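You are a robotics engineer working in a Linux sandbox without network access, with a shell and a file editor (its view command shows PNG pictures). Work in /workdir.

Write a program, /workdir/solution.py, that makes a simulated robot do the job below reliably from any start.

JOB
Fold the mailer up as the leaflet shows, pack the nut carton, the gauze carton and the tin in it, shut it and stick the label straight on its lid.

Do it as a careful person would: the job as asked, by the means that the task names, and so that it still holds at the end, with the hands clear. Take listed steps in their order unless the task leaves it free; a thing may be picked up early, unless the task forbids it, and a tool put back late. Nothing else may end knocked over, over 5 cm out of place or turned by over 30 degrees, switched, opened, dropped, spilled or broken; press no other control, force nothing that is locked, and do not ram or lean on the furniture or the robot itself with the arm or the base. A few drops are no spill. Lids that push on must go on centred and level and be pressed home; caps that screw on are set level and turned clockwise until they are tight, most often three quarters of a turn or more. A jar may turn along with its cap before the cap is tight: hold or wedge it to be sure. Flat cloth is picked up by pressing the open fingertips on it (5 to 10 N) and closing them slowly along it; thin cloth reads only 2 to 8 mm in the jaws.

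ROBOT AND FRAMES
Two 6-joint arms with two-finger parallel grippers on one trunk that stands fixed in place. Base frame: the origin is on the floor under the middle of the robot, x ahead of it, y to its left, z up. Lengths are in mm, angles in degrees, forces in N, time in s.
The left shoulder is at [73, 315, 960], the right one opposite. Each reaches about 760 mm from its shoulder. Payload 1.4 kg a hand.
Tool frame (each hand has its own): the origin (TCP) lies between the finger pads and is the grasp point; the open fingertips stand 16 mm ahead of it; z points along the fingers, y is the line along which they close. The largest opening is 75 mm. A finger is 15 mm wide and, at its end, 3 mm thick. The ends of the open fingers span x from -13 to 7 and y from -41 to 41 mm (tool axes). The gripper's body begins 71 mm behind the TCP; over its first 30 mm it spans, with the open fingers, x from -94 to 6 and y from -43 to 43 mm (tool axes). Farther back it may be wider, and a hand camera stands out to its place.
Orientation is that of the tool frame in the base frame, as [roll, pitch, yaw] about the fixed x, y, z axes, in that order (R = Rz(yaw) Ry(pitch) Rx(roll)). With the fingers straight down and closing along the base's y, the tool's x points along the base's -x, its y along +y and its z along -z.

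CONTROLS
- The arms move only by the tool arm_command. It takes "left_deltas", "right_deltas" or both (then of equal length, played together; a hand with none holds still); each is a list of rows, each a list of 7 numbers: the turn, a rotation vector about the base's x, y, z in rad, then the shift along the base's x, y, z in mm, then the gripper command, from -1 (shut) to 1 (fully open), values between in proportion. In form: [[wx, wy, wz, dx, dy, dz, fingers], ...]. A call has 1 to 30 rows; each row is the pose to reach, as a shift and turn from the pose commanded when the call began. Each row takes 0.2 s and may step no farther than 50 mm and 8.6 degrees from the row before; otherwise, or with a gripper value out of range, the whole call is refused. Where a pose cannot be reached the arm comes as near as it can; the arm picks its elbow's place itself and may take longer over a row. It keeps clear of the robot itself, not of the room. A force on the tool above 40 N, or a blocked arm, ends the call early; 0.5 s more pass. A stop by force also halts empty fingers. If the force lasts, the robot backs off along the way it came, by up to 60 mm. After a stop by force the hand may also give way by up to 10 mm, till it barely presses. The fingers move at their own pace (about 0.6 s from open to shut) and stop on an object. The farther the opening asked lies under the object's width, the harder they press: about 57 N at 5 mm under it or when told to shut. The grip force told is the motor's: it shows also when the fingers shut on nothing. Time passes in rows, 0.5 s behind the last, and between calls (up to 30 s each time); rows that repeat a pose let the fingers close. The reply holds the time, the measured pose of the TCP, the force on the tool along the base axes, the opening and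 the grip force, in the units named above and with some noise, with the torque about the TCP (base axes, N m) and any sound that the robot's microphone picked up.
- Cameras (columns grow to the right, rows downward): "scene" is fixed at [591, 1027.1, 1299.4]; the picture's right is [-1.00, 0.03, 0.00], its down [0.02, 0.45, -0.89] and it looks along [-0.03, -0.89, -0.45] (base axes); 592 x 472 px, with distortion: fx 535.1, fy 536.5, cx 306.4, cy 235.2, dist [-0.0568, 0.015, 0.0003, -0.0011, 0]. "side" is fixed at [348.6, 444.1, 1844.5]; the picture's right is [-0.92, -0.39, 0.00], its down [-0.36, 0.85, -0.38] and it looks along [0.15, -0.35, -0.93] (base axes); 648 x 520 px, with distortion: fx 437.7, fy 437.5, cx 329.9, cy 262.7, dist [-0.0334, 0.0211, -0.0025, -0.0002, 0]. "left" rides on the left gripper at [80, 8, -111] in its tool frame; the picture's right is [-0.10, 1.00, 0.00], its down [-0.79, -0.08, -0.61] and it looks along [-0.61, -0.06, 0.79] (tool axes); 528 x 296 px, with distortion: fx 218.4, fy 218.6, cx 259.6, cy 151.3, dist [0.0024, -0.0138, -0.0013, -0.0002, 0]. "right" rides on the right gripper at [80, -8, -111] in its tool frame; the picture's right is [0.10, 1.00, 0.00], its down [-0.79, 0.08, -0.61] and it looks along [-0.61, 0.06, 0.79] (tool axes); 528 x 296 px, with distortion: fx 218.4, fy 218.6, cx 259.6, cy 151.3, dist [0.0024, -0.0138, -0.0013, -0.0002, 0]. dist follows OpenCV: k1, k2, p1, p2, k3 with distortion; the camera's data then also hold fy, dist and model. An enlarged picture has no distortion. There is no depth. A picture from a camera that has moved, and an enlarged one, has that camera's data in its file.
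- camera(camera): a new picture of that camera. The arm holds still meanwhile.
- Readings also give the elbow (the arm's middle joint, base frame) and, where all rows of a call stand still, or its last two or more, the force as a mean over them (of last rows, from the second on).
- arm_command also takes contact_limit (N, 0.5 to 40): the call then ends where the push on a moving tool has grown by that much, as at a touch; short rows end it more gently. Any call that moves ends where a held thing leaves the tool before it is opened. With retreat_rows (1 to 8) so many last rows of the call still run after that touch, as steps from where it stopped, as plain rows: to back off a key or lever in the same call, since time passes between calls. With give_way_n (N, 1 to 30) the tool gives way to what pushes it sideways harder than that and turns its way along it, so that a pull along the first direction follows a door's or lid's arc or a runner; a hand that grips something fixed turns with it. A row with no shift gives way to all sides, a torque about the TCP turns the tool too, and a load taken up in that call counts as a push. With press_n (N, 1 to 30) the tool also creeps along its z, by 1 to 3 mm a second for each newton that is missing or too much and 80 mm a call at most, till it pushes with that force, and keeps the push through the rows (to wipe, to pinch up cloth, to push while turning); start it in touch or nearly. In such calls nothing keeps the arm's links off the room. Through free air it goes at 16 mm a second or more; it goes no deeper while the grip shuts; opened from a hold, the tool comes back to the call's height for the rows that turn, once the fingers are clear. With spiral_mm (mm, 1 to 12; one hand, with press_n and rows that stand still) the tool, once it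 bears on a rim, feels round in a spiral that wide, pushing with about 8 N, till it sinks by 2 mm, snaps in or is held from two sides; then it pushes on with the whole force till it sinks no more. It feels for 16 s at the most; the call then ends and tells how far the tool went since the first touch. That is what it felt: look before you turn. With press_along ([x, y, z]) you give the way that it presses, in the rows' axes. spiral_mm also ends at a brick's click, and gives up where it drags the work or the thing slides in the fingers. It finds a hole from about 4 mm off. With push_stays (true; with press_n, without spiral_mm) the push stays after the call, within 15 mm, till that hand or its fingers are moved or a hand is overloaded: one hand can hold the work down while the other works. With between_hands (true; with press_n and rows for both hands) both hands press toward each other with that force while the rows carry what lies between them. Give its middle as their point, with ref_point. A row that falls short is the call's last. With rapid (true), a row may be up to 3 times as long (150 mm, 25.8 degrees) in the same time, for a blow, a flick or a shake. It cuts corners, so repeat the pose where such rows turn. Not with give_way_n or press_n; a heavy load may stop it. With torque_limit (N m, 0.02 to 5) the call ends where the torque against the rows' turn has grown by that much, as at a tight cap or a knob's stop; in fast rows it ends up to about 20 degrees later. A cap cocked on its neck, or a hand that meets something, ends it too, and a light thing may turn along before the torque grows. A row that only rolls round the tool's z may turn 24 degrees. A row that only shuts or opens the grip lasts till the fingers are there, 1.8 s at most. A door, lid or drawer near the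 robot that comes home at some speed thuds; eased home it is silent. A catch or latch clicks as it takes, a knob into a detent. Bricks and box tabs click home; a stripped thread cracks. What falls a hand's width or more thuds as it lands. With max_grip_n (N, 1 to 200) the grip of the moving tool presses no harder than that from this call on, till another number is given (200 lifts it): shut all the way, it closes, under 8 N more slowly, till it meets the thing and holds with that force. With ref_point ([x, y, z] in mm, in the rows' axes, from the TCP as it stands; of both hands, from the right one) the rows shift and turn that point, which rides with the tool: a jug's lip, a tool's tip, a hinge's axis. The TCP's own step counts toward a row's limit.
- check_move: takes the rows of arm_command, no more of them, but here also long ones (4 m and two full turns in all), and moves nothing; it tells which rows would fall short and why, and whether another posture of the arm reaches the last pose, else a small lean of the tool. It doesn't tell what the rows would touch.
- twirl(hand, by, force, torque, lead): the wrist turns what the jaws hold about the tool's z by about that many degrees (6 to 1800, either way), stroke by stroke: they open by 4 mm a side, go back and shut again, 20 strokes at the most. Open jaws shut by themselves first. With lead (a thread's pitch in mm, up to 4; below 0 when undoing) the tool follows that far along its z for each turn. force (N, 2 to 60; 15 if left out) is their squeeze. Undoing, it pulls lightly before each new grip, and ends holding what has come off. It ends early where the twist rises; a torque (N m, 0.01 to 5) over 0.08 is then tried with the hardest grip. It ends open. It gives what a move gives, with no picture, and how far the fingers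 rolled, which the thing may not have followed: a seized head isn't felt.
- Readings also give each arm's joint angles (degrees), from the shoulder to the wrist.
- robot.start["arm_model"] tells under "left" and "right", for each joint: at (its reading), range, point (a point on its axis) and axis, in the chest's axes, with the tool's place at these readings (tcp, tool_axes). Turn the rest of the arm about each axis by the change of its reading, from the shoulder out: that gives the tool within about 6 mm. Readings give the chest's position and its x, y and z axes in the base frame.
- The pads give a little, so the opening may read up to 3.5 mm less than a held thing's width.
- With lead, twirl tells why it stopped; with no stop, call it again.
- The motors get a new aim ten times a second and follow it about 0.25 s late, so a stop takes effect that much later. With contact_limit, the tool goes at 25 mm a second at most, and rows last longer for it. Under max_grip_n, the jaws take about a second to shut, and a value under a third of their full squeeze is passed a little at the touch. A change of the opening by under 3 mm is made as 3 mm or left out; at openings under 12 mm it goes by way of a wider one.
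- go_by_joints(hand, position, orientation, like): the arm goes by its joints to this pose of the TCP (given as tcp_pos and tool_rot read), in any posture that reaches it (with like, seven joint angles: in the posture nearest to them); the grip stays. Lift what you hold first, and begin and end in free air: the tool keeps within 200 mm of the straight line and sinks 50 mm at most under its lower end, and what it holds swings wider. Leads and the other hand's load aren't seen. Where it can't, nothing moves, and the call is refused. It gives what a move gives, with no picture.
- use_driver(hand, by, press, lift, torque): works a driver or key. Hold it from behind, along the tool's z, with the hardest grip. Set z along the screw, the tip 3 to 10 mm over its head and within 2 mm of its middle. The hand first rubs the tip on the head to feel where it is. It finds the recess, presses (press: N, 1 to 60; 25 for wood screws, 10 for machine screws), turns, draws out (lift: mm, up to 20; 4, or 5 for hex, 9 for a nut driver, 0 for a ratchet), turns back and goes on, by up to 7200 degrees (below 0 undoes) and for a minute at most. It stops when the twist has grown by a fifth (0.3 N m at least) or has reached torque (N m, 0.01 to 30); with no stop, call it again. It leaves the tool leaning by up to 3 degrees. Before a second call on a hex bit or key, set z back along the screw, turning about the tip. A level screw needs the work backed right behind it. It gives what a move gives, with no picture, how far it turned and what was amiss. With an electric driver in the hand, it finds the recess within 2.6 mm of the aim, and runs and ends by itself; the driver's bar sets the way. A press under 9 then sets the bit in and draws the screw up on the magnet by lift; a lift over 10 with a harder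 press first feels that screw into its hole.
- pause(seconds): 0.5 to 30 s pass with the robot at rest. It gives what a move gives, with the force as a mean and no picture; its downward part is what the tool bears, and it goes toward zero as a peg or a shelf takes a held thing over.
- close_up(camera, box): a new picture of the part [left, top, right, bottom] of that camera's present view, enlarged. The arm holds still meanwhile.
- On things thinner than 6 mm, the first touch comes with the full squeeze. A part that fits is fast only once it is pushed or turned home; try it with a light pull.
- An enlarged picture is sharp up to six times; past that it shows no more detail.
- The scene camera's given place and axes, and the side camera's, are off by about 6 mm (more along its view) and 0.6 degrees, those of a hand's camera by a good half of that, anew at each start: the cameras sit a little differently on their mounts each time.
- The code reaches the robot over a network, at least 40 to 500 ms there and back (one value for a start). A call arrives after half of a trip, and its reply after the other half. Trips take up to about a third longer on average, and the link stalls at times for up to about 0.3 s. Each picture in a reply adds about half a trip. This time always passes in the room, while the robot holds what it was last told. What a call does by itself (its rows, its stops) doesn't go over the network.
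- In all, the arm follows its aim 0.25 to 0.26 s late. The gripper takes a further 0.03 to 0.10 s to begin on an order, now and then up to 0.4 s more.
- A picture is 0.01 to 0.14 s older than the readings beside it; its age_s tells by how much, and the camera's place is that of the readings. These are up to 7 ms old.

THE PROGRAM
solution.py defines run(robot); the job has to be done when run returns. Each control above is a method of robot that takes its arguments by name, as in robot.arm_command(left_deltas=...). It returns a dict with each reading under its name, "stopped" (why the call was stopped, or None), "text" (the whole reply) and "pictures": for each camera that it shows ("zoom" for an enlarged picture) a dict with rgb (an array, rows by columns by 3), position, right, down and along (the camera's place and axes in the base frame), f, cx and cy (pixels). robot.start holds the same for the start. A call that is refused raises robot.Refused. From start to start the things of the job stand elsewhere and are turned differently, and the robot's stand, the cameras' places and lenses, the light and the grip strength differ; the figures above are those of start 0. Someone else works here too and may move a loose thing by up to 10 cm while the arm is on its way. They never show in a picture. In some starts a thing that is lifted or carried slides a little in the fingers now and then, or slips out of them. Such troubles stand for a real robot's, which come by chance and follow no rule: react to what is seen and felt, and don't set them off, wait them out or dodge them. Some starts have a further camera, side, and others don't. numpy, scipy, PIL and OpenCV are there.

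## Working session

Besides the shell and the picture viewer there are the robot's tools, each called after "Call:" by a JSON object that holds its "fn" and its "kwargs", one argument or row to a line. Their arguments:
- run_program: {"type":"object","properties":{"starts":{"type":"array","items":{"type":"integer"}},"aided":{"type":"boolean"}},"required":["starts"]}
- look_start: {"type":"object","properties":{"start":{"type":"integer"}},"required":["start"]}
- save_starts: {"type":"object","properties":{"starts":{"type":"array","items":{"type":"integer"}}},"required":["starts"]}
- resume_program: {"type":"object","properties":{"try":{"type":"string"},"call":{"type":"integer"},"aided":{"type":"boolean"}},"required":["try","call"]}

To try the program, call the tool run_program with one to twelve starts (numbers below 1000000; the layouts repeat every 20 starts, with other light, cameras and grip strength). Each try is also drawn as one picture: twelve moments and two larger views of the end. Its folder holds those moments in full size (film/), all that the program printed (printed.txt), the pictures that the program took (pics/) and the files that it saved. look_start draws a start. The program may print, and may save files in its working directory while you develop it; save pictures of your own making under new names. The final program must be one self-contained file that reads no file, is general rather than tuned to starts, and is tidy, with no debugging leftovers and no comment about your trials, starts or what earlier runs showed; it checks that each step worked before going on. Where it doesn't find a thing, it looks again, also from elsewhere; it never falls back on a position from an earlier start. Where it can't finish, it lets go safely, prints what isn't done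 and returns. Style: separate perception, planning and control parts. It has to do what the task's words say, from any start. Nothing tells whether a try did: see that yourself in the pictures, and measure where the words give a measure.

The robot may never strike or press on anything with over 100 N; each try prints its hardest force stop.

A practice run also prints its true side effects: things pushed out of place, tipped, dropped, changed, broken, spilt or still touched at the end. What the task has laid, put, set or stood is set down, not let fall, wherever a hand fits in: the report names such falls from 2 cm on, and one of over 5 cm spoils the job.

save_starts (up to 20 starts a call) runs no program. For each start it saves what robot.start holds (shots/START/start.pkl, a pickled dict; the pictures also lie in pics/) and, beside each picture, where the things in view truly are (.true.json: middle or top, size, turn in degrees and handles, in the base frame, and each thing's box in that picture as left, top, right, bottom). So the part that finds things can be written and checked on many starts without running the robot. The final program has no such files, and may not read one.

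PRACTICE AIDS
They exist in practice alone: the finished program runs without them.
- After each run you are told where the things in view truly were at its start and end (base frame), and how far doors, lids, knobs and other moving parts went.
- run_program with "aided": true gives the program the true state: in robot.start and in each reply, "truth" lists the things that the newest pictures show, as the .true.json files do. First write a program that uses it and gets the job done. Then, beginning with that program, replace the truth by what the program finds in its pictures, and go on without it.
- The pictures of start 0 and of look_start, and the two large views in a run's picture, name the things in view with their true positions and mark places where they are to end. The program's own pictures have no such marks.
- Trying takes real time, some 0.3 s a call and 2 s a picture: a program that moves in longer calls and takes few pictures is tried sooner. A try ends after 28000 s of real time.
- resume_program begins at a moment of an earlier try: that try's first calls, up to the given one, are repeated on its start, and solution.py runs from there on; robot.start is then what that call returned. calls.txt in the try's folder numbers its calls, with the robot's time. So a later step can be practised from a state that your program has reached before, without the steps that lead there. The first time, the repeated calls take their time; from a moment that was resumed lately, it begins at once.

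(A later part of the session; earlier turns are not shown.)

```bash
cd /workdir; cat src/ctl.py src/dev.py
```

```text
DEAD_UP, DEAD_DOWN = vec(.33, 1.28, .72, .75, .72, .55), vec(.33, 1.4, 1.1, .75, .72, .55)


def read_pose(reply, hand):
    return frame(Rotation.from_euler('xyz', reply[hand + '_tool_rot'], degrees=True).as_matrix(), reply[hand + '_tcp_pos'])


def row_between(start, end, gap):
    return np.r_[rotvec_of(end[:3, :3] @ start[:3, :3].T), end[:3, 3] - start[:3, 3], np.clip(gap / 37.5 - 1, -1, 1)].tolist()


def lead(heading):
    """How far a joint's aim has to run ahead of it to overcome its friction."""
    return heading * np.where(heading > 0, DEAD_UP, DEAD_DOWN)


class Rig:
    """Drives the soft arms to true poses, and takes pictures."""

    def __init__(self, robot, world):
        self.robot, self.world, self.reply = robot, world, robot.start
        self.aimed = {h: read_pose(self.reply, h) for h in HANDS}
        self.heading = {h: np.zeros(6) for h in HANDS}
        self.gap = {h: min(75.0, self.reply[h + '_finger_gap']) for h in HANDS}
        self.push = {h: np.zeros(3) for h in HANDS}
        self.sounds, self.adrift = [], set()
        for hand in HANDS:
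            MOUNTS[hand] = inverse(self.aimed[hand]) @ View(robot.start['pictures'][hand]).given
        self.cameras = {name: View(p, name, self.postures()) for name, p in robot.start['pictures'].items()}
        self.goal = {h: self.tool(h) for h in HANDS}

    def joints(self, hand):
        q = joints_for(hand, read_pose(self.reply, hand))
        coarse = np.delete(np.array(self.reply[hand + '_joint angles'], float), 2)
        return coarse if q is None or np.abs(q - coarse).max() > 0.5 else (q + coarse) / 2

    def posture(self, hand):
        return Posture(hand, self.joints(hand), self.heading[hand], max(0.0, self.reply[hand + '_finger_gap']))

    def postures(self):
        return {h: self.posture(h) for h in HANDS}

    def tool(self, hand):
        return self.world.tool(self.posture(hand))

    def tip(self, hand):
        return apply(self.tool(hand), TIP)

    def force(self, hand):
        return np.array(self.reply.get(hand + '_mean force', self.reply[hand + '_ft_force']), float)

    def met_nothing(self, hand):
        """Whether the pushing fingertips have run ahead of their goal as they do in free air."""
        push = self.push[hand]
        return (self.tip(hand) - apply(self.goal[hand], TIP)) @ push > 2.2 * push @ push

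    def opening(self, hand):
        return self.reply[hand + '_finger_gap']

    def _joints_to_read(self, hand, pose, heading, error):
        """The joint readings at which the tool truly has this pose; error is the last known read-to-true step."""
        for _ in range(2):
            read = pose @ inverse(error)
            q = joints_for(hand, read)
            if q is None:
                raise Failed(f'the {hand} arm cannot reach {np.round(pose[:3, 3])}')
            error = inverse(read) @ self.world.tool(Posture(hand, q, heading, 0))
        exact = joints_for(hand, pose @ inverse(error))
        return q if exact is None else exact, error

    def _aims(self, hand, goals):
        """Poses to command for these goals, ahead of them by the joints' friction and the push; with the headings."""
        last, heading, out = self.joints(hand), self.heading[hand].copy(), []
        error = inverse(link_frames(hand, last)[-1]) @ self.tool(hand)
        play = self.world.x[self.world.at[hand]][18:24]
        for goal in goals:
            q, error = self._joints_to_read(hand, goal.pose, heading, error)
            turned = np.where(np.abs(q - last) > 0.12, np.sign(q - last), heading)
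            q += (turned - heading) * play
            last = np.where((q - last) * turned > 0, q, last)
            heading = turned
            aim = np.clip(q + lead(heading) + strain(hand, q, goal.push), LIMITS[:, 0] + .7, LIMITS[:, 1] - .7)
            out.append((link_frames(hand, aim)[-1], goal.gap, heading))
        return out

    def _resample(self, paths, speed, turn):
        """Cut the hands' paths, which have equally many goals, into rows of at most this length and turn."""
        rows = {h: [] for h in paths}
        last = {h: Goal(self.goal[h], self.gap[h], self.push[h]) for h in paths}
        for i in range(max(map(len, paths.values()))):
            ends = {h: p[min(i, len(p) - 1)] for h, p in paths.items()}
            ends = {h: g if isinstance(g, Goal) else Goal(g) for h, g in ends.items()}
            parts = 1 + int(max(max(*np.divide(apart(last[h].pose, ends[h].pose), (speed, turn)),
                                    np.linalg.norm(ends[h].push - last[h].push) / 2) for h in paths))
            for h, b in ends.items():
                a = last[h]
                gap = a.gap if b.gap is None else b.gap
                rows[h] += [Goal(blend(a.pose, b.pose, s), a.gap + s * (gap - a.gap), a.push + s * (b.push - a.push))
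                            for s in np.arange(1, parts + 1) / parts]
                last[h] = rows[h][-1]
        return rows

    def _send(self, aims, **options):
        """Play rows of (pose, opening, heading). A call also ends where card gives in the fingers or a single row is
        out of reach; the rows then go on."""
        mishaps = 0
        while any(aims.values()):
            steps = {h: [] for h in aims}
            for row in zip(*aims.values()):
                before = [steps[h][-1][0] if steps[h] else self.aimed[h] for h in aims]
                parts = 1 + int(max(max(np.divide(apart(A, end[0]), (48, 8.3))) for A, end in zip(before, row)))
                for h, A, (B, *rest) in zip(aims, before, row):
                    steps[h] += [(blend(A, B, (k + 1) / parts), *rest) for k in range(parts)]
            rows = {h + '_deltas': [row_between(self.aimed[h], P, gap) for P, gap, _ in steps[h][:30]] for h in aims}
            self.reply = self.robot.arm_command(**rows, **options)
            self.after_call()
            text, stopped = self.reply['text'], self.reply['stopped']
            short = {h for h in steps if h + ' hand out of reach' in text}
            ended = re.search(r'row (\d+)', text) if stopped or short else None
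            done = int(ended[1]) if ended else 30
            aims = {h: todo[done:] or todo[-1:] * bool(stopped) for h, todo in steps.items()}
            for h, todo in steps.items():
                self.aimed[h], self.gap[h], self.heading[h] = todo[:max(1, done - (h in short))][-1]
            self.adrift |= short
            if stopped:
                for h in HANDS:
                    aims.setdefault(h, [(self.aimed[h], self.gap[h], self.heading[h])] * max(map(len, aims.values())))
                    self.aimed[h] = read_pose(self.reply, h)
            mishaps += 1 if 'left the tool' in text else 9 * bool(stopped) + 2 * len(short)
            if mishaps > 8:
                for h in HANDS if stopped else short:
                    self.goal[h], self.push[h] = self.tool(h), np.zeros(3)
                    self.adrift.add(h)
                raise Failed(stopped or 'a pose is out of reach')

    def after_call(self):
        for line in self.reply['text'].splitlines():
            if line.startswith('heard:'):
                self.sounds += [sound.strip() for sound in line[6:].split(',')]

    def move(self, paths, speed=25.0, turn=6.0, dwell=1, **options):
        """Lead one hand or both through goals (or bare poses). Speed and turn are per row."""
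        rows = self._resample(paths, speed, turn)
        aims = {h: self._aims(h, r) for h, r in rows.items()}
        for h, r in rows.items():
            self.goal[h], self.push[h] = r[-1].pose, r[-1].push
        self._send({h: a + a[-1:] * dwell for h, a in aims.items()}, **options)

    def grip(self, hand, gap, force=200):
        """Move only the fingers. Returns the opening at which they end."""
        self._send({hand: [(self.aimed[hand], gap, self.heading[hand])] * (8 if gap == 0 else 3)}, max_grip_n=force)
        return self.opening(hand)

    def regain(self, hand):
        """After a call that ended early the commanded pose is unsure: in free air, command it anew. Returns whether
        that was needed."""
        aim = joints_for(hand, self.aimed[hand])
        if hand not in self.adrift and aim is not None and np.abs(aim - self.joints(hand)).max() < 2.5:
            return False
        pose = read_pose(self.reply, hand)
        try:
            self.reply = self.robot.go_by_joints(
                hand=hand, position=pose[:3, 3].tolist(),
                orientation=Rotation.from_matrix(pose[:3, :3]).as_euler('xyz', degrees=True).tolist())
        except self.robot.Refused:
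            return False
        self.aimed[hand], self.goal[hand] = pose, self.tool(hand)
        self.adrift.discard(hand)
        return True

    def wait(self, seconds):
        self.reply = self.robot.pause(seconds=seconds)
        self.after_call()

    def settle(self, hand, within=1.0, tries=4):
        """In free air, nudge the joints until the fingertip is this near its goal. Returns how near it is."""
        for attempt in range(tries + 1):
            miss = np.linalg.norm(self.tip(hand) - apply(self.goal[hand], TIP))
            if miss <= within or attempt == tries:
                return miss
            now, heading = self.joints(hand), self.heading[hand]
            frames = link_frames(hand, now)
            q, _ = self._joints_to_read(hand, self.goal[hand], heading, inverse(frames[6]) @ self.tool(hand))
            levers = np.radians(joint_levers(hand, frames, apply(frames[6], TIP))).T
            wanted, best = apply(self.goal[hand], TIP) - self.tip(hand), None
            for flips in np.ndindex(2, 1, 2, 2, 2, 1):
                way = np.where(flips, -1, 1) * np.where(heading == 0, 1, heading)
                A = np.vstack([levers, np.eye(6) * 0.6]) * way
                size, cost = nnls(A, np.r_[wanted, 0.6 * (q - now)])
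                cost += 0.35 * sum(flips)
                if best is None or cost < best[0]:
                    best = cost, way, size * way
            _, way, change = best
            play = self.world.x[self.world.at[hand]][18:24]
            aim = np.where(way == heading, joints_for(hand, self.aimed[hand]), now + lead(way) + 2 * play * way) + change
            aim = np.clip(aim, LIMITS[:, 0] + .7, LIMITS[:, 1] - .7)
            self._send({hand: [(link_frames(hand, aim)[-1], self.gap[hand], way)] * 2})

    def picture(self, camera, around=None):
        """A new view; with points to keep in it, an enlarged one."""
        if around is None:
            picture = self.robot.camera(camera=camera)['pictures'][camera]
        else:
            whole = self.cameras[camera]
            whole.postures = self.postures()
            pixels = whole.project(around, self.world.camera_pose(whole))
            low = np.clip(pixels.min(0) - 4, 0, whole.size - 40)
            high = np.clip(pixels.max(0) + 4, low + 40, whole.size)
            picture = self.robot.close_up(camera=camera, box=[int(v) for v in (*low, *high)])['pictures']['zoom']
        return self.world.adopt(View(picture, camera, self.postures()))


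# ---- development helpers (not in the final program)
import pickle, base64, zlib, time
np.set_printoptions(suppress=True, precision=1, linewidth=200)
SHORT={'front wall':'front','back wall':'back','lid':'lid','tuck flap':'tuck'}
for _s,_t in (('left','L'),('right','R')):
    for _a,_b in (('front ear','front_ear'),('back ear','back_ear'),('outer wall','outer'),('wall top','top'),('inner wall','inner'),('lid wing','wing')): SHORT[_s+' '+_a]=_b+_t
def abbr(n): return n.replace('front_ear','fe').replace('back_ear','be').replace('outer','o').replace('inner','i').replace('wing','w').replace('top','t').replace('front','F').replace('back','B')
class DevRig(Rig):
    told={};known={};shots=[];truth={};fresh={};log=[];ncall=0
    def after_call(s):
        Rig.after_call(s)
        for l in s.reply['text'].split('\n'):
            if l and not l.startswith(('left_','right_','time','chest')) and 'allow a turn' not in l and 'so far' not in l: print('   !',l.replace('approached as far as the arm can','').replace('; the commanded pose is now the measured one','')[:130]);DevRig.ncall+=1;assert s.ncall<16,'too many warnings'
        s.note(s.reply)
        if 0: pickle.dump({h:(s.joints(h),joints_for(h,s.aimed[h]),s.heading[h],s.force(h),s.reply[h+'_torque'],s.push[h]) for h in HANDS if h not in s.adrift},f)
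    def picture(s,camera,around=None):
        R=s.robot
        class Spy:
            def __getattr__(_,n):
                def f(**k): o=getattr(R,n)(**k);s.note(o,True);return o
                return f
        s.robot=Spy()
        try: return Rig.picture(s,camera,around)
        finally: s.robot=R
    def note(s,r,more=False):
        if not more: DevRig.fresh={};DevRig.named=set()
        for t in r.get('truth',[]):
            o=s.truth.get(t['name']);s.named.add(t['name'])
            if o and not t['name'].startswith('mailer ') and o['centre'][2]==t['centre'][2] and np.linalg.norm(np.subtract(o['centre'],t['centre']))>(25 if t['name']=='mailer' else 4): print('   moved',t['name'],o['centre'],t['centre'],o['yaw'],t['yaw'])
            s.truth[t['name']]=t
            if 'now' in t: DevRig.fresh[SHORT[t['name'][7:]]]=DevRig.known[SHORT[t['name'][7:]]]=t['now']
    def say(s,tag,hands=HANDS):
        Mi=inverse(s.world.ground);t=f"{tag:8s}"
        for h in hands:
            part=foremost(s.goal[h][:3,:3],-UP,s.gap[h]);p=apply(Mi@s.tool(h),part);c=apply(Mi@s.goal[h],part)
            t+=f" {h[0]}{p} e{c-p} F{(Mi[:3,:3]@s.force(h)).round()}"
        m=s.truth.get('mailer')
        if m: t+=f" M{apply(Mi,m['centre']).round()} {wrap(m['yaw']-s.world.x[5]):.0f} {m['tilt']} "+' '.join(f'{abbr(n)}={a:.0f}' for n,a in s.fresh.items() if abs(a-s.told.get(n,0))>1.5);s.told.update({n:a for n,a in s.fresh.items() if abs(a-s.told.get(n,0))>1.5})
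        print(' '.join(t.split()).replace('[ ','['))
    def keep(s,v,overlay=False,tag=''):
        im=v.rgb.copy()
        if overlay:
            _,px,_,_,seen=s.world.edges_in(v,s.world.panels())
            for p in px[seen]: cv2.circle(im,(int(round(p[0])),int(round(p[1]))),1,(255,0,0),-1)
        k=min(400/im.shape[1],300/im.shape[0]);im=cv2.resize(im,None,fx=k,fy=k,interpolation=cv2.INTER_AREA)
        o=np.zeros((300,400,3),np.uint8);o[:im.shape[0],:im.shape[1]]=im[:300,:400];cv2.putText(o,f'{len(s.shots)} {tag}',(3,14),0,.5,(255,255,0));s.shots.append(o)
        ims=s.shots[(len(s.shots)-1)//16*16:];ims=ims+[o*0]*(-len(ims)%4)
        cv2.imwrite(f'mont{(len(s.shots)-1)//16}.jpg',np.vstack([np.hstack(ims[i:i+4]) for i in range(0,len(ims),4)])[...,::-1])
    def snap(s,cam='scene',at=(0,0,60),w=200,tag=''):
        if cam in HANDS: v=s.picture(cam)
        else:
            c=apply(s.world.ground,at);R=s.cameras[cam].pose[:3,:3]
            v=s.picture(cam,[c+w*(R[:,0]+.75*R[:,1])*k for k in (-1,1)])
        s.keep(v,tag=tag);s.record([v],tag);return v
    def record(s,views,tag,**k):
        d=dict(k,tag=tag,pal=s.world.palettes,truth=dict(s.truth),x=s.world.x.copy(),cov=s.world.cov.astype(float),fresh=dict(s.fresh),mailer=s.truth.get('mailer'),mounts=MOUNTS,
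          views=[dict(camera=v.camera,post={h:(p.q,p.heading,p.gap) for h,p in v.postures.items()},pic=dict(rgb=cv2.imencode('.png',v.rgb)[1],right=v.given[:3,0],down=v.given[:3,1],along=v.given[:3,2],position=v.given[:3,3],f=v.f[0],fy=v.f[1],cx=v.centre[0],cy=v.centre[1],dist=v.dist)) for v in views])
        with open('views.pkl','ab') as f: pickle.dump(d,f)
    def checkpoint(s,name,extra=None):
        s.reply=s.robot.pause(seconds=0.5);s.note(s.reply)
        d={k:getattr(s,k) for k in [*s.__dict__,'truth','told'] if k not in ('robot','world','reply','cameras','wait')}
        cams={n:dict(rgb=v.rgb.shape,right=v.given[:3,0],down=v.given[:3,1],along=v.given[:3,2],position=v.given[:3,3],f=v.f[0],fy=v.f[1],cx=v.centre[0],cy=v.centre[1],dist=v.dist) for n,v in s.cameras.items()}
        pickle.dump(dict(rig=d,world=s.world.__dict__,cams=cams,mounts=MOUNTS,extra=extra),open(f'ck_{name}_{s.reply["time_s"]}.pkl','wb'))
def restore(robot,blob):
    d=pickle.loads(zlib.decompress(base64.b64decode(blob)))
    w=World();w.__dict__.update(d['world']);MOUNTS.update(d['mounts'])
    r=DevRig.__new__(DevRig);r.__dict__.update(d['rig']);r.robot=robot;r.world=w;r.reply=robot.start;r.note(robot.start)
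    r.cameras={n:View(dict(c,rgb=np.zeros(c['rgb'],np.uint8)),n,r.postures()) for n,c in d['cams'].items()}
    r.extra=d['extra'];r.__dict__.setdefault('adrift',set())
    return w,r
def at(w,p,R,tip=TIP): return w.ground@frame(R,np.asarray(p,float)-R@tip)
class DevJob(Job):
    off=vec(0,0);dyaw=0;aided=True;nlook=0;last=''
    def trace(s,tag,hand):
        if tag.split()[0] in('near','seen','shows','label','FAILED'): print('  ',tag,*[s.merit]*(tag[0] in 'sl'))
        else: s.rig.say(tag,[hand])
    def survey(s):
        views,tips=Job.survey(s);s.rig.record(views+tips,'survey');w=s.world;m=s.rig.truth.get('mailer')
        if m: s.off=w.x[:2]-m['centre'][:2];s.dyaw=wrap(w.x[5]-m['yaw'])
        print('off',s.off,round(s.dyaw,1),'sd',np.sqrt(np.diag(w.cov))[[0,1,5]],'edge',s.table_edge,'leaflet',s.planner.solids.get('leaflet',np.zeros((1,1)))[:,0].min().round())
    def true_pose(s,n):
        t=s.rig.truth[n];return flat_frame(*(t['centre'][:2]+s.off),t['yaw']+90*(n=='nut carton'),LABEL_LEVEL if n=='label' else TABLE+BOARD)
    def see(s,views):
        r,w=s.rig,s.world;m=r.truth.get('mailer');s.nlook+=1;t=time.process_time();e=w.folds
        r.record(views,f'look{s.nlook}',former=s.former);fit=Job.see(s,views);f=w.folds
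        print(f'look{s.nlook} fit {fit:.2f} {time.process_time()-t:.0f}s',w.x[[0,1,5]].round(),*[f'{abbr(k)}={a:.0f}' for k,a in f.items() if abs(a-s.former[k])>3 or abs(a-e[k])>8],'|',
          *([np.round(apply(w.panels()['base'],(0,0,1.5))[:2]-s.off-m['centre'][:2]),round(wrap(w.x[5]-m['yaw']-s.dyaw))] if 'mailer' in r.named else []),*[f'ERR {abbr(k)}={f[k]:.0f}/{a:.0f}' for k,a in r.fresh.items() if abs(f[k]-a)>4])
        r.keep(views[0],True,str(s.nlook));return fit
    def peer(s,*a):
        v=Job.peer(s,*a);s.rig.record([v],'peer');s.rig.keep(v,False,'peer');return v
    def locate(s,h,n):
        P=Job.locate(s,h,n)
        if n in s.rig.truth: D=inverse(s.true_pose(n))@P;print('   located',n,D[:3,3],round(wrap(yaw_of(D),180)))
        return P
    def items(s):
        if 'tin' not in s.rig.truth: return
        w,r=s.world,s.rig
        print('   things',[(n[:3],apply(inverse(w.ground),r.truth[n]['centre']+vec(*s.off,0)).round().tolist(),round(wrap(r.truth[n]['yaw']-w.x[5],180))) for n in (*ITEMS,'label') if n in r.truth])
    def go(s,first='survey',last=None):
        names=[f.__name__ for f in Job.STEPS]
        for n in names[names.index(first):]:
            if n!=first: s.ck(n)
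            print('==',n,f'{time.time()-T0:.0f}s cpu {time.process_time():.0f}s');getattr(s,n)()
            if n in('pack_items','stick_label'): s.items()
            if n==last: break
    def ck(s,n): s.rig.checkpoint(n,dict(job={k:v for k,v in s.__dict__.items() if k not in('rig','world','planner')},solids=s.planner.solids,laden=s.planner.laden))
def resumed(robot):
    w,r=restore(robot,CK);j=DevJob(r);j.__dict__.update(r.extra['job']);j.planner.laden=r.extra['laden']
    for n,v in r.extra['solids'].items(): j.planner.avoid(n,v)
    return j
def fresh(robot):
    r=DevRig(robot,World());r.note(robot.start);return DevJob(r)
T0=time.time();_print=print;TAIL=[]
def print(*a,**k):
    with open('log.txt','a') as f: _print(*a,**k,file=f)
    if LOUD: _print(*a,**k)
LOUD=__name__=='lib'
_choose=Planner.choose
def _why(s,hand,options,path,arms=np.zeros((0,3)),**k):
    try: return _choose(s,hand,options,path,arms,**k)
    except Failed as e:
        if isinstance(path,list):
            print('  ',e,len(path));k=int(str(e).split()[-4])
            for st in path[max(0,k-1):k+1]:
                A=inverse(s.world.ground)@_why(s,hand,options,st,arms)[1][0].pose;print('   alone z',A[:3,2],'x',A[:3,0],apply(A,TIP))
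            raise
        rows=[];E=np.zeros((0,3));rooms={}
        for o in [options[i] for i in s.random.permutation(len(options))[:400]]:
            row=[]
            for g in path(*o[1:]):
                q=joints_for(hand,g.pose);key=str((g.folds,g.touch))
                if key not in rooms: rooms[key]=s.room(g.folds,g.touch)
                row.append([-99,0,0,0] if q is None else [s.joint_room(hand,q,g.push),s.clearance(hand,q,g.gap,E,E),s.clearance(hand,q,g.gap,rooms[key],E),s.clearance(hand,q,g.gap,E,arms)])
            if not row: continue
            row=np.array(row);rows.append((np.minimum(row.min(0),0)[[0,2,3]].sum(),row,path(*o[1:])))
        for sc,row,gs in sorted(rows,key=lambda r:-r[0])[:2]:
            g=gs[row[:,0].argmin()];A=inverse(s.world.ground)@g.pose
            print('  why',hand,'z',A[:3,2],'x',A[:3,0],'[joint,self,room,arms]',row.min(0).round(),'at',row.argmin(0),'of',len(row),'q',joints_for(hand,g.pose))
            g=gs[row[:,2].argmin()];d={n:hand_shape(hand,round(g.gap)).distances(g.pose,s.mailer_cloud(g.folds,[n]))-HAND_MARGINS for n in PANELS if n not in g.touch}
            print('     gap',round(g.gap),{n:(int(v.argmin()),round(v.min())) for n,v in d.items() if v.min()<2})
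        raise
Planner.choose=_why

_match=match_thing
def match_thing(*a):
    o=_match(*a);DevJob.merit=round(float(o[0]),2);return o
def guarded(f):
    def g(robot):
        import traceback
        try: f(robot)
        except Exception as e:
            for p in {print,_print}: p('EXC',repr(e),*[f'{t.name}:{t.lineno}' for t in traceback.extract_tb(e.__traceback__)][3:])
    return g
def load(f):
    o=[];f=open(f,'rb')
    while 1:
        try:o.append(pickle.load(f))
        except EOFError: return o
def reload(d):
    MOUNTS.update(d['mounts']);w=World();w.x,w.cov=d['x'].copy(),d['cov'].copy()
    vs=[View(dict(v['pic'],rgb=cv2.imdecode(v['pic']['rgb'],1)),v['camera'],{h:Posture(h,*p) for h,p in v['post'].items()}) for v in d['views']]
    w.palettes=dict(d.get('pal',{}))
    for v in vs: w.adopt(v)
    return w,vs
def sheet(ims,name='/tmp/m.jpg',cols=3,size=(528,296)):
    ims=[cv2.resize(i,size,interpolation=cv2.INTER_AREA) for i in ims];ims+=[ims[0]*0]*(-len(ims)%cols)
    cv2.imwrite(name,np.vstack([np.hstack(ims[i:i+cols]) for i in range(0,len(ims),cols)])[...,::-1])
```

```bash
cd /workdir; cat src/geo.py src/model.py; cat mk.sh lg.sh fk.sh; ls /tmp/*.py; cat /tmp/mklook.py
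```

```text
import re
from contextlib import suppress
from functools import lru_cache, partial
from heapq import heappop, heappush
from itertools import count, product

import cv2
import numpy as np
from scipy.ndimage import maximum_filter
from scipy.optimize import least_squares, nnls
from scipy.spatial import ConvexHull
from scipy.spatial.transform import Rotation

TABLE = 740.0
UP = np.array([0.0, 0.0, 1.0])


def vec(*v):
    return np.array(v, float)


def unit(v):
    v = np.asarray(v, float)
    return v / np.linalg.norm(v)


def rot(axis, degrees):
    return cv2.Rodrigues(unit(axis) * np.radians(degrees))[0]


def rot_of(rotvec):
    return cv2.Rodrigues(np.asarray(rotvec, float))[0]


def rotvec_of(R):
    return Rotation.from_matrix(R).as_rotvec()


def frame(R=None, p=None):
    T = np.eye(4)
    if R is not None:
        T[:3, :3] = R
    if p is not None:
        T[:3, 3] = p
    return T


def about(pivot, axis, degrees):
    R = rot(axis, degrees)
    return frame(R, pivot - R @ pivot)


def inverse(T):
    return frame(T[:3, :3].T, -T[:3, :3].T @ T[:3, 3])


def apply(T, points):
    return np.asarray(points, float) @ T[:3, :3].T + T[:3, 3]


def flat_frame(x, y, yaw, z=TABLE):
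    return frame(rot(UP, yaw), (x, y, z))


def yaw_of(T):
    return np.degrees(np.arctan2(T[1, 0], T[0, 0]))


def wrap(a, period=360.0):
    return (a + period / 2) % period - period / 2


def blend(A, B, s):
    return frame(rot_of(s * rotvec_of(B[:3, :3] @ A[:3, :3].T)) @ A[:3, :3], (1 - s) * A[:3, 3] + s * B[:3, 3])


def apart(A, B):
    """Distance (mm) and angle (degrees) between two poses."""
    return (np.linalg.norm(A[:3, 3] - B[:3, 3]),
            np.degrees(np.linalg.norm(rotvec_of(B[:3, :3] @ A[:3, :3].T))))


def aim(z, x):
    """Tool orientation with the fingers along z and the camera's side towards x."""
    z = unit(z)
    y = unit(np.cross(z, x))
    return np.column_stack([np.cross(y, z), y, z])


BASE = {'left': vec(60, 300, 960), 'right': vec(60, -300, 960)}
SIDE = {'left': 1.0, 'right': -1.0}
LIMITS = np.array([[-148, 173], [-88, 118], [2, 175], [-88, 88], [2, 178], [-118, 118]], float)
UPPER, FORE, FORE_BEND, WRIST = 264.0, np.hypot(245, 60), np.arctan2(60, 245), 74.0
WRIST_IN_TOOL = vec(-44, 0, -166.3)


def joints_for(hand, T):
    """Joint angles (degrees) that put the tool at T, or None out of reach."""
    w = apply(T, WRIST_IN_TOOL) - BASE[hand]
    swing = np.arctan2(w[1], w[0])
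    c, s = np.cos(swing), np.sin(swing)
    R = np.array([[c, s, 0], [-s, c, 0], [0, 0, 1]]) @ T[:3, :3]
    pitch = np.arctan2(-R[2, 2], R[0, 2])
    yaw = np.arcsin(np.clip(R[1, 2], -1, 1))
    roll = np.arctan2(R[1, 0], R[1, 1])
    r = np.hypot(w[0], w[1]) - 20 - WRIST * np.cos(pitch)
    z = w[2] + WRIST * np.sin(pitch)
    bend = (r * r + z * z - UPPER ** 2 - FORE ** 2) / (2 * UPPER * FORE)
    if abs(bend) > 1:
        return None
    bend = np.arccos(bend)
    q2 = np.arctan2(r, z) - np.arctan2(FORE * np.sin(bend), UPPER + FORE * np.cos(bend))
    q3 = bend + FORE_BEND
    q4 = pitch - q2 - (q3 - np.pi / 2)
    k = SIDE[hand]
    return np.degrees([-k * swing, q2, q3, q4, np.pi / 2 + k * yaw, -k * roll])


def link_frames(hand, q):
    """Frames after each of the six joints, then the tool's."""
    k = SIDE[hand]
    steps = [(BASE[hand], UP, -k * q[0]), ((20, 0, 0), (0, 1, 0), q[1]), ((0, 0, UPPER), (0, 1, 0), q[2] - 90),
             ((245, 0, 60), (0, 1, 0), q[3]), ((WRIST, 0, 0), UP, k * (q[4] - 90)), ((0, 0, 0), (1, 0, 0), -k * q[5])]
    T, out = np.eye(4), []
    for p, axis, angle in steps:
        T = T @ frame(rot(axis, angle), p)
        out.append(T)
    return out + [T @ frame(rot((0, 1, 0), 90), (166.3, 0, -44))]


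CARD = 3.0


def _mirrored(half):
    return half + [(-x, y) for x, y in half[::-1]]


def _panels():
    """name: (parent, point on the crease, direction in which the panel leaves it, outline, indices of creased edges)."""
    ear = [(85, 56.8), (129.7, 56.8), (133.6, 60.7), (133.6, 106.2), (108.9, 120.3), (85, 122)]
    panels = {
        'base': (None, (0, 0), (1, 0), _mirrored([(88.3, -54.1), (88.3, 54.1)]), (0, 1, 2, 3)),
        'front': ('base', (0, -54.1), (0, -1), _mirrored([(1e-3, -113), (5.4, -114.5), (9.4, -118.5), (10.9, -123.9),
                                                          (85, -123.9), (85, -54.1)]), (4, 5, 6)),
        'back': ('base', (0, 54.1), (0, 1), _mirrored([(85, 54.1), (85, 125.2)]), (0, 1, 2, 3)),
        'lid': ('back', (0, 125.2), (0, 1), _mirrored([(77, 125.2), (77, 229)]), (0, 1, 2, 3)),
        'tuck': ('lid', (0, 229), (0, 1), _mirrored([(71.9, 229), (71.9, 270.6), (70.3, 278.6), (65.5, 286),
                                                     (58.4, 290.7), (50.2, 292.4)]), (11,)),
    }
    for tag, k in (('L', -1), ('R', 1)):
        sided = {
            'front_ear': ('front', 85, [(x, -y) for x, y in ear], (5,)),
            'back_ear': ('back', 85, ear, (5,)),
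            'outer': ('base', 88.3, [(88.3, -55), (159.2, -55), (159.2, 55), (88.3, 55)], (1, 3)),
            'top': ('outer' + tag, 159.2, [(159.2, -51), (166.1, -51), (166.1, 51), (159.2, 51)], (1, 3)),
            'inner': ('top' + tag, 166.1, [(166.1, -51), (233, -47.9), (233, -38.5), (235.8, -37), (235.8, -19),
                                           (233, -17.5), (233, 17.5), (235.8, 19), (235.8, 37), (233, 38.5),
                                           (233, 47.9), (166.1, 51)], (11,)),
            'wing': ('lid', 77, [(77, 126.8), (86.5, 128), (96.8, 131.7), (107.2, 137.7), (117.3, 146.3),
                                 (127.5, 157.2), (137.7, 170.3), (137.7, 199.7), (77, 221.3)], (8,)),
        }
        for name, (parent, x0, outline, creased) in sided.items():
            panels[name + tag] = (parent, (k * x0, 0), (k, 0), [(k * x, y) for x, y in outline], creased)
    return panels


PANELS = _panels()
CREASES = [name for name in PANELS if name != 'base']


def resting_edge(folds, tag):
    """How far out on this side the mailer touches the table."""
    return 90.0 if folds.get('outer' + tag, 0.0) > 10 else 236.0


def panel_frames(base, folds):
    """For each panel, the frame that takes its points in the flat blank to where they are. Beside the creases'
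    angles, folds may hold the tilt by which the whole mailer has rocked back on its back crease, its roll to one
    side (to the right if positive), and another place (x, y, yaw) for it."""
    if 'place' in folds:
        base = flat_frame(*folds['place'])
    roll = folds.get('roll', 0.0)
    if roll:
        base = base @ about(vec(np.sign(roll) * resting_edge(folds, 'LR'[int(roll > 0)]), 0, 0), (0, 1, 0), roll)
    frames = {'base': base @ about(vec(*PANELS['back'][1], CARD / 2), (-1, 0, 0), folds.get('tilt', 0.0))}
    for name in CREASES:
        parent, point, out = PANELS[name][:3]
        frames[name] = frames[parent] @ about(vec(*point, CARD / 2), (out[1], -out[0], 0), folds.get(name, 0.0))
    return frames


def crease_line(frames, crease):
    """A point on a crease, and the axis about which its panel folds up."""
    F, (_, point, out) = frames[crease], PANELS[crease][:3]
    return apply(F, (*point, CARD / 2)), F[:3, :3] @ (out[1], -out[0], 0)


BOARD, ITEM_HEIGHT = 10.0, 17.0
LABEL_LEVEL = TABLE + 75
ITEMS = {'gauze carton': (52, 44), 'tin': (48, 48), 'nut carton': (42, 72)}


def block(x0, x1, y0, y1, z0, z1):
    return np.array([(x, y, z) for x in (x0, x1) for y in (y0, y1) for z in (z0, z1)], float)


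FEEDER, LADEN_BOARD = block(-60, 60, -20, 100, -75, 0), block(-60, 60, -120, 120, 0, BOARD + ITEM_HEIGHT)


def hand_solids(hand, gap):
    """Convex pieces of a gripper (corner points, tool frame): fingers first, then body and camera."""
    sections = [(16, -3.5, 2), (-9, -21, 5.5), (-35, -45, 16), (-49, -62, 22), (-62, -93, 22)]
    solids = []
    for k in (-1, 1):
        rings = [[(x, k * (gap / 2 + y), z) for x in (back, 6.5) for y in (0, thick)] for z, back, thick in sections]
        solids += [np.array(a + b, float) for a, b in zip(rings, rings[1:])]
    wide = max(43, gap / 2 + 22)
    y = 8 * SIDE[hand]
    return solids + [block(-94, 6.5, -wide, wide, -71, -60), block(-88, 4, -43, 43, -90, -71),
                     block(-94, -12, -32, 32, -200, -90), block(-12, 80, y - 6, y + 6, -128, -116),
                     block(74, 106, y - 13, y + 13, -138, -105)]


ARM_SOLIDS = [(1, block(-35, 35, -38, 38, -35, 300)), (2, block(-35, 280, -38, 38, 20, 95)),
              (2, block(-50, 70, -55, 55, -45, 115)), (3, block(-30, 105, -35, 35, -30, 100))]
FOOT_SOLIDS = [block(-50, 60, -55, 55, -70, 40), block(-150, 65, -300, 100, -130, -65)]
MOUNTS = {}


class View:
    """A picture with its camera; pose takes camera axes (right, down, along) to the base frame."""

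    def __init__(self, picture, camera=None, postures=None):
        self.rgb, self.camera, self.postures = picture['rgb'], camera, postures
        u, _, vt = np.linalg.svd(np.column_stack([picture['right'], picture['down'], picture['along']]))
        self.pose = self.given = frame(u @ vt, picture['position'])
        if camera in BASE:
            self.mount = MOUNTS[camera]
        self.f = vec(picture['f'], picture.get('fy', picture['f']))
        self.centre = vec(picture['cx'], picture['cy'])
        self.dist = np.array(picture.get('dist', np.zeros(5)), float)
        self.size = vec(self.rgb.shape[1], self.rgb.shape[0])
        self.mask = np.zeros(self.rgb.shape[:2], np.uint8)

    def develop(self, mat, card_tint):
        """Work out the colours relative to the mat's, their slopes, and how much each pixel is tinted like card."""
        self.colour = (cv2.GaussianBlur(self.rgb.astype(np.float32), (0, 0), 0.7) / mat).astype(np.float32)
        red = self.colour[..., 0] + 0.3
        level = cv2.GaussianBlur(cv2.dilate(red, np.ones((9, 9))), (0, 0), 2)
        tint = cv2.GaussianBlur(tint_of(self.colour), (0, 0), 0.7) / np.float32(card_tint)
        self.slope_x, self.slope_y = (np.dstack([cv2.Sobel(red, -1, *d, scale=1 / 8) / level,
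                                                 cv2.Sobel(tint, -1, *d, scale=0.3 / 8)]) for d in ((1, 0), (0, 1)))
        self.card = np.clip((tint - 0.4) / 0.3, 0, 1)

    def project(self, points, pose=None):
        c = apply(inverse(self.pose if pose is None else pose), points)
        n = np.clip(c[..., :2] / np.maximum(c[..., 2:], 5.0), -20, 20)
        x, y = n[..., 0], n[..., 1]
        r2 = np.minimum(x * x + y * y, 2.2)
        k1, k2, p1, p2 = self.dist[:4]
        xs, ys = np.clip(x, -1.5, 1.5), np.clip(y, -1.5, 1.5)
        bent = np.stack([2 * p1 * xs * ys + p2 * (r2 + 2 * xs * xs), p1 * (r2 + 2 * ys * ys) + 2 * p2 * xs * ys], -1)
        return (n * (1 + k1 * r2 + k2 * r2 * r2)[..., None] + bent) * self.f + self.centre

    def rays(self, pixels):
        K = np.array([[self.f[0], 0, self.centre[0]], [0, self.f[1], self.centre[1]], [0, 0, 1]])
        n = cv2.undistortPoints(np.asarray(pixels, float).reshape(-1, 1, 2), K, self.dist)[:, 0]
        return np.column_stack([n, np.ones(len(n))]) @ self.pose[:3, :3].T

    def on_level(self, pixels, z):
        d = self.rays(pixels)
        return self.pose[:3, 3] + d * ((z - self.pose[2, 3]) / np.minimum(d[:, 2], -1e-3))[:, None]

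    def inside(self, pixels, border=2):
        return ((pixels >= border) & (pixels <= self.size - 1 - border)).all(-1)

    def sees(self, points):
        """The pixels of these points, and whether they are in the picture and not behind the robot."""
        pixels = self.project(points)
        ahead = (points - self.pose[:3, 3]) @ self.pose[:3, 2] > 25
        return pixels, ahead & self.inside(pixels) & (sample(self.mask, pixels) == 0)


def tint_of(colour):
    return np.log((colour[..., 0] + 0.3) / (colour[..., 2] + 0.3))


def sample(image, pixels):
    p = np.asarray(pixels, np.float32)
    if not p.size:
        return np.zeros(p.shape[:-1] + image.shape[2:])
    flat = p.reshape(-1, p.shape[-2] if p.ndim > 2 else 1, 2)
    out = cv2.remap(image, flat[..., 0], flat[..., 1], cv2.INTER_LINEAR, borderMode=cv2.BORDER_REPLICATE)
    return out.reshape(p.shape[:-1] + image.shape[2:])
#!/bin/bash
# usage: mk.sh [run_dir checkpoint] < experiment   -> solution.py ; prints the call number to resume from
cd /workdir
cat src/geo.py src/model.py src/world.py $(ls src/see.py src/plan.py 2>/dev/null) src/ctl.py $(ls src/job.py 2>/dev/null) src/dev.py > lib.py
cp lib.py solution.py
if [ -n "$1" ]; then python3 - "$1" "$2" <<'PY'
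import sys,glob,zlib,base64
d=glob.glob(f'runs/{sys.argv[1]}*')[0]
f=sorted(glob.glob(f'{d}/ck_{sys.argv[2]}_*.pkl'))[0];t=float(f.split('_')[-1][:-4])
L=[l.split() for l in open(d+'/calls.txt') if 'pause' in l]
print('resume',d.split('/')[1],'call',min(L,key=lambda l:abs(float(l[1])-t))[:2],t)
open('solution.py','a').write(f"\nCK='{base64.b64encode(zlib.compress(open(f,'rb').read())).decode()}'\n")
PY
fi
cat >> solution.py
#!/bin/bash
# lg.sh run_start [from-pattern] [to-pattern]
sed -n "/${2:-.}/,/${3:-ZZZZ}/p" /workdir/runs/$1*/log.txt | grep -v 'why\|gap \|near\|^front\|^back\|^wing\|^lower\|^lid' | sed -E 's/ ERR (t|i|fe|be)[LR]=[0-9]+\/(8[0-9]|9[0-9])//g' | cut -c1-170
#!/bin/bash
cd /workdir; OMP_NUM_THREADS=1 python3 fake.py $1 2>&1 | grep -v '^ *[~^]' | awk '/^  File/{f=$0;getline;l=$0;next} {if(l!=""){print f;print l;l=""} print}'
/tmp/a.py
/tmp/blank.py
/tmp/cal.py
/tmp/e.py
/tmp/e2.py
/tmp/e_start.py
/tmp/f.py
/tmp/flat.py
/tmp/full.py
/tmp/g.py
/tmp/k.py
/tmp/lab.py
/tmp/leaf.py
/tmp/mklook.py
/tmp/o.py
/tmp/plan_braced.py
/tmp/pr.py
/tmp/s.py
/tmp/sub.py
/tmp/t.py
/tmp/th.py
/tmp/tips.py
/tmp/top.py
/tmp/tr.py
# python3 - run step look  -> writes runs/run/ck_lookN_t.pkl from the step checkpoint + tracked look
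from lib import *
import sys,glob
run,step,n,t=sys.argv[1:5]
c=pickle.load(open(glob.glob(f'runs/{run}/ck_{step}_*')[0],'rb'))
d=[d for d in load(f'runs/{run}/views.pkl') if d['tag']=='look'+n][0];w,vs=reload(d);print(track_mailer(w,vs,d['former']))
c['world'].update(x=w.x,cov=w.cov);c['extra']['job'].update(former=w.folds)
for h,p in vs[0].postures.items(): c['rig']['heading'][h]=p.heading;c['rig']['goal'][h]=w.tool(p);c['rig']['gap'][h]=0;c['rig']['aimed'][h]=link_frames(h,p.q)[6]
c['rig']['adrift']={vs[0].camera};c['extra']['job']['holding']={OTHER[vs[0].camera]}
pickle.dump(c,open(f'runs/{run}/ck_look{n}_{t}.pkl','wb'))
```

```bash
cd /workdir; ./lg.sh 079_start20 shut_lid | head -60; for s in 20 21 22 23 26 28; do echo $s; grep '^==\|FAILED\|EXC' runs/079_start$s/log.txt | cut -c1-100 | tr '\n' ';'; echo; done
```

```text
== shut_lid 3081s cpu 156s
grip 2.3 l[37. 58.2 204.4] e[-0. 0.6 -4.2] F[-4. -5. -1.] M[0. 3. 1.] 0 0 lid=-1
look44 fit 0.47 9s [383.  12. -87.] lid=89 tuck=86 feL=92 beL=79 iL=104 | [ 4. -4.] 0 ERR lid=89/12 ERR tuck=86/51
== stick_label 3221s cpu 166s
   shows label False 0.14
   located label [-2.8  4.6  0. ] 0
   moved mailer [385.0, 13.0, 741.0] [351.0, 83.0, 741.0] -88.0 -95.0
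   moved nut carton [387.0, 44.0, 751.0] [357.0, 113.0, 751.0] -178.0 175.0
   moved gauze carton [407.0, -17.0, 751.0] [369.0, 49.0, 751.0] -92.0 -99.0
   moved tin [360.0, -22.0, 751.0] [322.0, 50.0, 751.0] -125.0 -132.0
   label [13.8  5. ] 20.0 0.23
   FAILED no clear pose for the right hand
look45 fit 0.09 32s [383.  12. -87.] | [ 38. -73.] 7 ERR tuck=86/52 ERR lid=89/12
look46 fit 0.32 58s [335.  83. -95.] F=104 B=80 lid=21 tuck=53 feL=87 oL=99 tL=21 iL=31 beR=96 tR=89 iR=93 | [-11.  -2.] 0 ERR lid=21/12 ERR F=104/90 ERR B=80/91
   shows label False 0.08
   FAILED no clear pose for the right hand
look47 fit 0.44 7s [343.  82. -95.] F=95 B=87 lid=17 beL=85 oL=91 tL=52 iL=55 tR=79 iR=80 | [-2. -2.] 0 ERR lid=17/12 ERR F=95/90 ERR B=87/91
   shows label False 0.06
   FAILED no clear pose for the right hand
look48 fit 0.46 6s [349.  82. -95.] F=91 B=91 lid=12 tL=55 oR=98 tR=42 iR=52 | [ 3. -3.] 0 ERR oR=98/90
   shows label False 0.06
   FAILED no clear pose for the right hand
look49 fit 0.47 6s [349.  82. -95.] tL=60 iL=50 | [ 4. -3.] 0 ERR oR=98/90
   shows label False 0.09
EXC Failed('the label is not on the lid (no clear pose for the right hand)') stick_label:2509 until:2286
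20
== survey 0s cpu 1s;== centre_blank 115s cpu 18s;== raise_long_walls 347s cpu 38s;== build_left_side 813s cpu 60s;== build_right_side 1330s cpu 72s;== pack_items 1872s cpu 85s;   FAILED the tin is not in the fingers;   FAILED the mailer has been moved;   FAILED the tin has been moved;   FAILED no clear pose for the left hand;== fold_wings 2673s cpu 143s;== shut_lid 3081s cpu 156s;== stick_label 3221s cpu 166s;   FAILED no clear pose for the right hand;   FAILED no clear pose for the right hand;   FAILED no clear pose for the right hand;   FAILED no clear pose for the right hand;EXC Failed('the label is not on the lid (no clear pose for the right hand)') stick_label:2509 until:;
21
== survey 0s cpu 1s;== centre_blank 140s cpu 19s;== raise_long_walls 182s cpu 20s;== build_left_side 718s cpu 44s;== build_right_side 1313s cpu 56s;   FAILED no clear pose for the right hand;== pack_items 1880s cpu 70s;   FAILED no clear pose for the left hand;   FAILED no clear pose for the left hand;   FAILED the tin has been moved;== fold_wings 2538s cpu 138s;== shut_lid 3067s cpu 177s;== stick_label 3468s cpu 200s;
22
== survey 0s cpu 1s;== centre_blank 121s cpu 19s;== raise_long_walls 268s cpu 23s;== build_left_side 775s cpu 42s;EXC Failed('the mailer cannot be made out') build_left_side:2448 lock_side:2434 until:2301 look:1920;
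23
== survey 0s cpu 1s;== centre_blank 118s cpu 17s;== raise_long_walls 477s cpu 45s;== build_left_side 1008s cpu 85s;== build_right_side 1595s cpu 98s;EXC Failed('the side wall does not lock') build_right_side:2460 lock_side:2435 until:2286;
26
== survey 0s cpu 1s;== centre_blank 141s cpu 19s;== raise_long_walls 223s cpu 21s;== build_left_side 735s cpu 47s;== build_right_side 1369s cpu 62s;EXC Failed('the side wall does not lock') build_right_side:2460 lock_side:2435 until:2286;
28
== survey 0s cpu 1s;== centre_blank 126s cpu 19s;== raise_long_walls 274s cpu 23s;== build_left_side 766s cpu 49s;EXC Failed('the mailer cannot be made out') build_left_side:2448 lock_side:2435 until:2301 look:1920;
```

```bash
cd /workdir; python3 - 079_start26 build_left_side 12 711.5 < /tmp/mklook.py; python3 - 079_start28 build_left_side 14 706.6 < /tmp/mklook.py; ./lg.sh 079_start26 'look12' 'look14';  ./lg.sh 079_start28 'look14' 'look16'
```

```text
0.5963778790060587
0.570563884181216
look12 fit 0.60 1s [373. -62. -95.] B=83 lid=6 oL=47 | [ 0. -1.] 0
roll l[-148.2 -13.9 104.3] e[-5.8 -3.2 -0.6] F[-3. -3. -0.] M[2. 11. 1.] -0 0 iL=2 tL=2 lid=5 oL=70
roll l[-78.1 -13.3 115.6] e[-5.3 3.7 0.5] F[-5. -3. 2.] M[2. 11. 1.] -0 0 iL=13 tL=22 oL=91
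roll l[-66.2 -12.3 73.3] e[-3.2 2.6 3.4] F[0. 0. 3.] M[2. 11. 1.] -0 0 tL=82 oL=89
roll l[-79.8 -11.3 38.6] e[3. 1.4 0.4] F[2. -1. 4.] M[1. 12. 1.] -0 0 feL=89 iL=54 tL=92 beL=89
roll l[-77.2 -6.9 25.3] e[-7.6 -3.3 -3.5] F[1. -0. 2.] M[-0. 12. 1.] -0 0 iL=62 B=84
   ! stopped in row 12 (left hand): the held thing left the tool
pinch 8.3 l[-88.1 -8.5 30.2] e[3.3 -1.7 -0.5] F[0. -0. -5.] M[-2. 11. 4.] 1 2 iL=110 tL=70 B=86
press 8.3 l[-86.6 -12.3 25.5] e[1.8 2.1 4.2] F[2. 4. 3.] M[-1. 8. 3.] -0 1
pressing l[-83. -4.1 72.6] e[1. 4.1 1.4] F[0. -0. 11.] M[-1. 9. 2.] -0 0
pressing l[-84. -6.4 71.3] e[2. 6.4 2.7] F[-0. -1. 16.] M[-1. 9. 2.] -0 0 iL=108
look13 fit 0.61 1s [371. -59. -94.] oL=90 tL=82 iL=95 | [ 0. -1.] 1 ERR tL=82/70
look14 fit 0.58 1s [371. -58. -94.] lid=1 feL=91 | [-0. -0.] 0 ERR tL=84/70 ERR iL=94/108
look14 fit 0.57 1s [362.  -2. -92.] B=79 lid=10 oL=45 | [1. 0.] 0
roll l[-145.4 -13.2 108.7] e[-4.2 -4.1 -4.9] F[-1. 0. -2.] M[-1. 6. 2.] -0 0 iL=2 tL=2 oL=67
roll l[-97.2 -11.2 110.5] e[-2.6 3.6 0.1] F[-1. 4. 0.] M[-1. 6. 1.] -0 0 iL=13 tL=18 oL=91 feL=99
roll l[-96.7 -7.8 64.3] e[-2.7 1.9 2.9] F[-0. -0. 4.] M[-2. 6. 1.] -0 0 tL=69 iL=23 feL=94
roll l[-77.2 -11.3 37.7] e[0.5 1.3 1.2] F[1. -0. 3.] M[-2. 6. 1.] -0 0 iL=69 feL=92 oL=88 tL=76 beL=89 B=80
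roll l[-77.5 -8.1 24. ] e[-7.3 -2.2 -2.2] F[2. 0. 3.] M[-4. 6. 1.] -0 0 iL=83 tL=73
pinch 9.3 l[-89.2 -9.8 28.7] e[4.4 -0.5 1. ] F[-1. 0. -6.] M[-6. 5. 4.] 1 2 iL=111 feL=90 tL=69 lid=10
   ! stopped in row 5 (left hand): the held thing left the tool
press 9.3 l[-87.9 -13.6 26.9] e[3.1 3.3 2.9] F[-1. 1. -0.] M[-6. 4. 4.] 1 2 iL=114 oL=90 tL=66
pressing l[-75.2 -3.2 73.5] e[-6.8 3.2 0.5] F[1. -1. 12.] M[-6. 4. 1.] 1 0 iL=73 tL=43 beL=108 oL=58 lid=8
pressing l[-78.5 -5.5 72.3] e[-3.5 5.5 1.7] F[-1. -3. 18.] M[-7. 4. 1.] 1 0 feL=93 oL=55
look15 fit 0.58 2s [360.   3. -91.] feL=-18 oL=52 tL=45 iL=62 | [ 0. -0.] 0
roll l[-60.2 -10.9 73.7] e[2.1 0.9 1.2] F[-4. -3. 4.] M[-1. 6. 2.] -0 0 oL=65 beL=120 lid=4
roll l[-75.2 0.3 73.5] e[-22.1 -3. -23.3] F[2. -5. 11.] M[-2. 8. 1.] -0 0 iL=75 beL=94 oL=56
roll l[-70. 30.1 70.1] e[-29.6 -37.6 -39.6] F[0. -3. 13.] M[-3. 14. 1.] -1 0 beL=128 tL=41 lid=1 feL=102 oL=68 B=86
roll l[-61.4 28.7 71.2] e[-19.9 -39. -37.7] F[-1. -3. 13.] M[-3. 14. 1.] -1 0 iL=73 beL=124 tL=43 feL=99
roll l[-60.3 29.5 70.6] e[-24.5 -39.8 -48.9] F[-1. -9. 25.] M[-3. 14. 2.] -1 0 iL=71 tL=44 oL=66
pinch 8.4 l[-66.4 29.8 71.3] e[-18.4 -40.1 -41.6] F[-2. -1. 6.] M[-3. 14. 1.] -1 0 iL=69 tL=46 beL=137 oL=70 feL=94 lid=-2 B=89
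press 8.4 l[-67.3 25.5 64.2] e[-17.5 -35.9 -34.4] F[-3. -3. 23.] M[-3. 14. 1.] -1 0 beL=140
pressing l[-82.3 -5.7 72.4] e[0.3 5.7 1.6] F[-0. -3. 14.] M[-3. 14. 1.] -0 0 iL=74 feL=91 tL=44 oL=52 beL=94 lid=2
pressing l[-83.5 -8.1 71.4] e[1.5 8.1 2.6] F[-2. -1. 19.] M[-3. 14. 1.] -0 0 feL=93 oL=50
look16 fit 0.59 2s [369.   6. -91.] B=84 feL=-11 oL=51 tL=45 iL=62 | [1. 1.] -1
```

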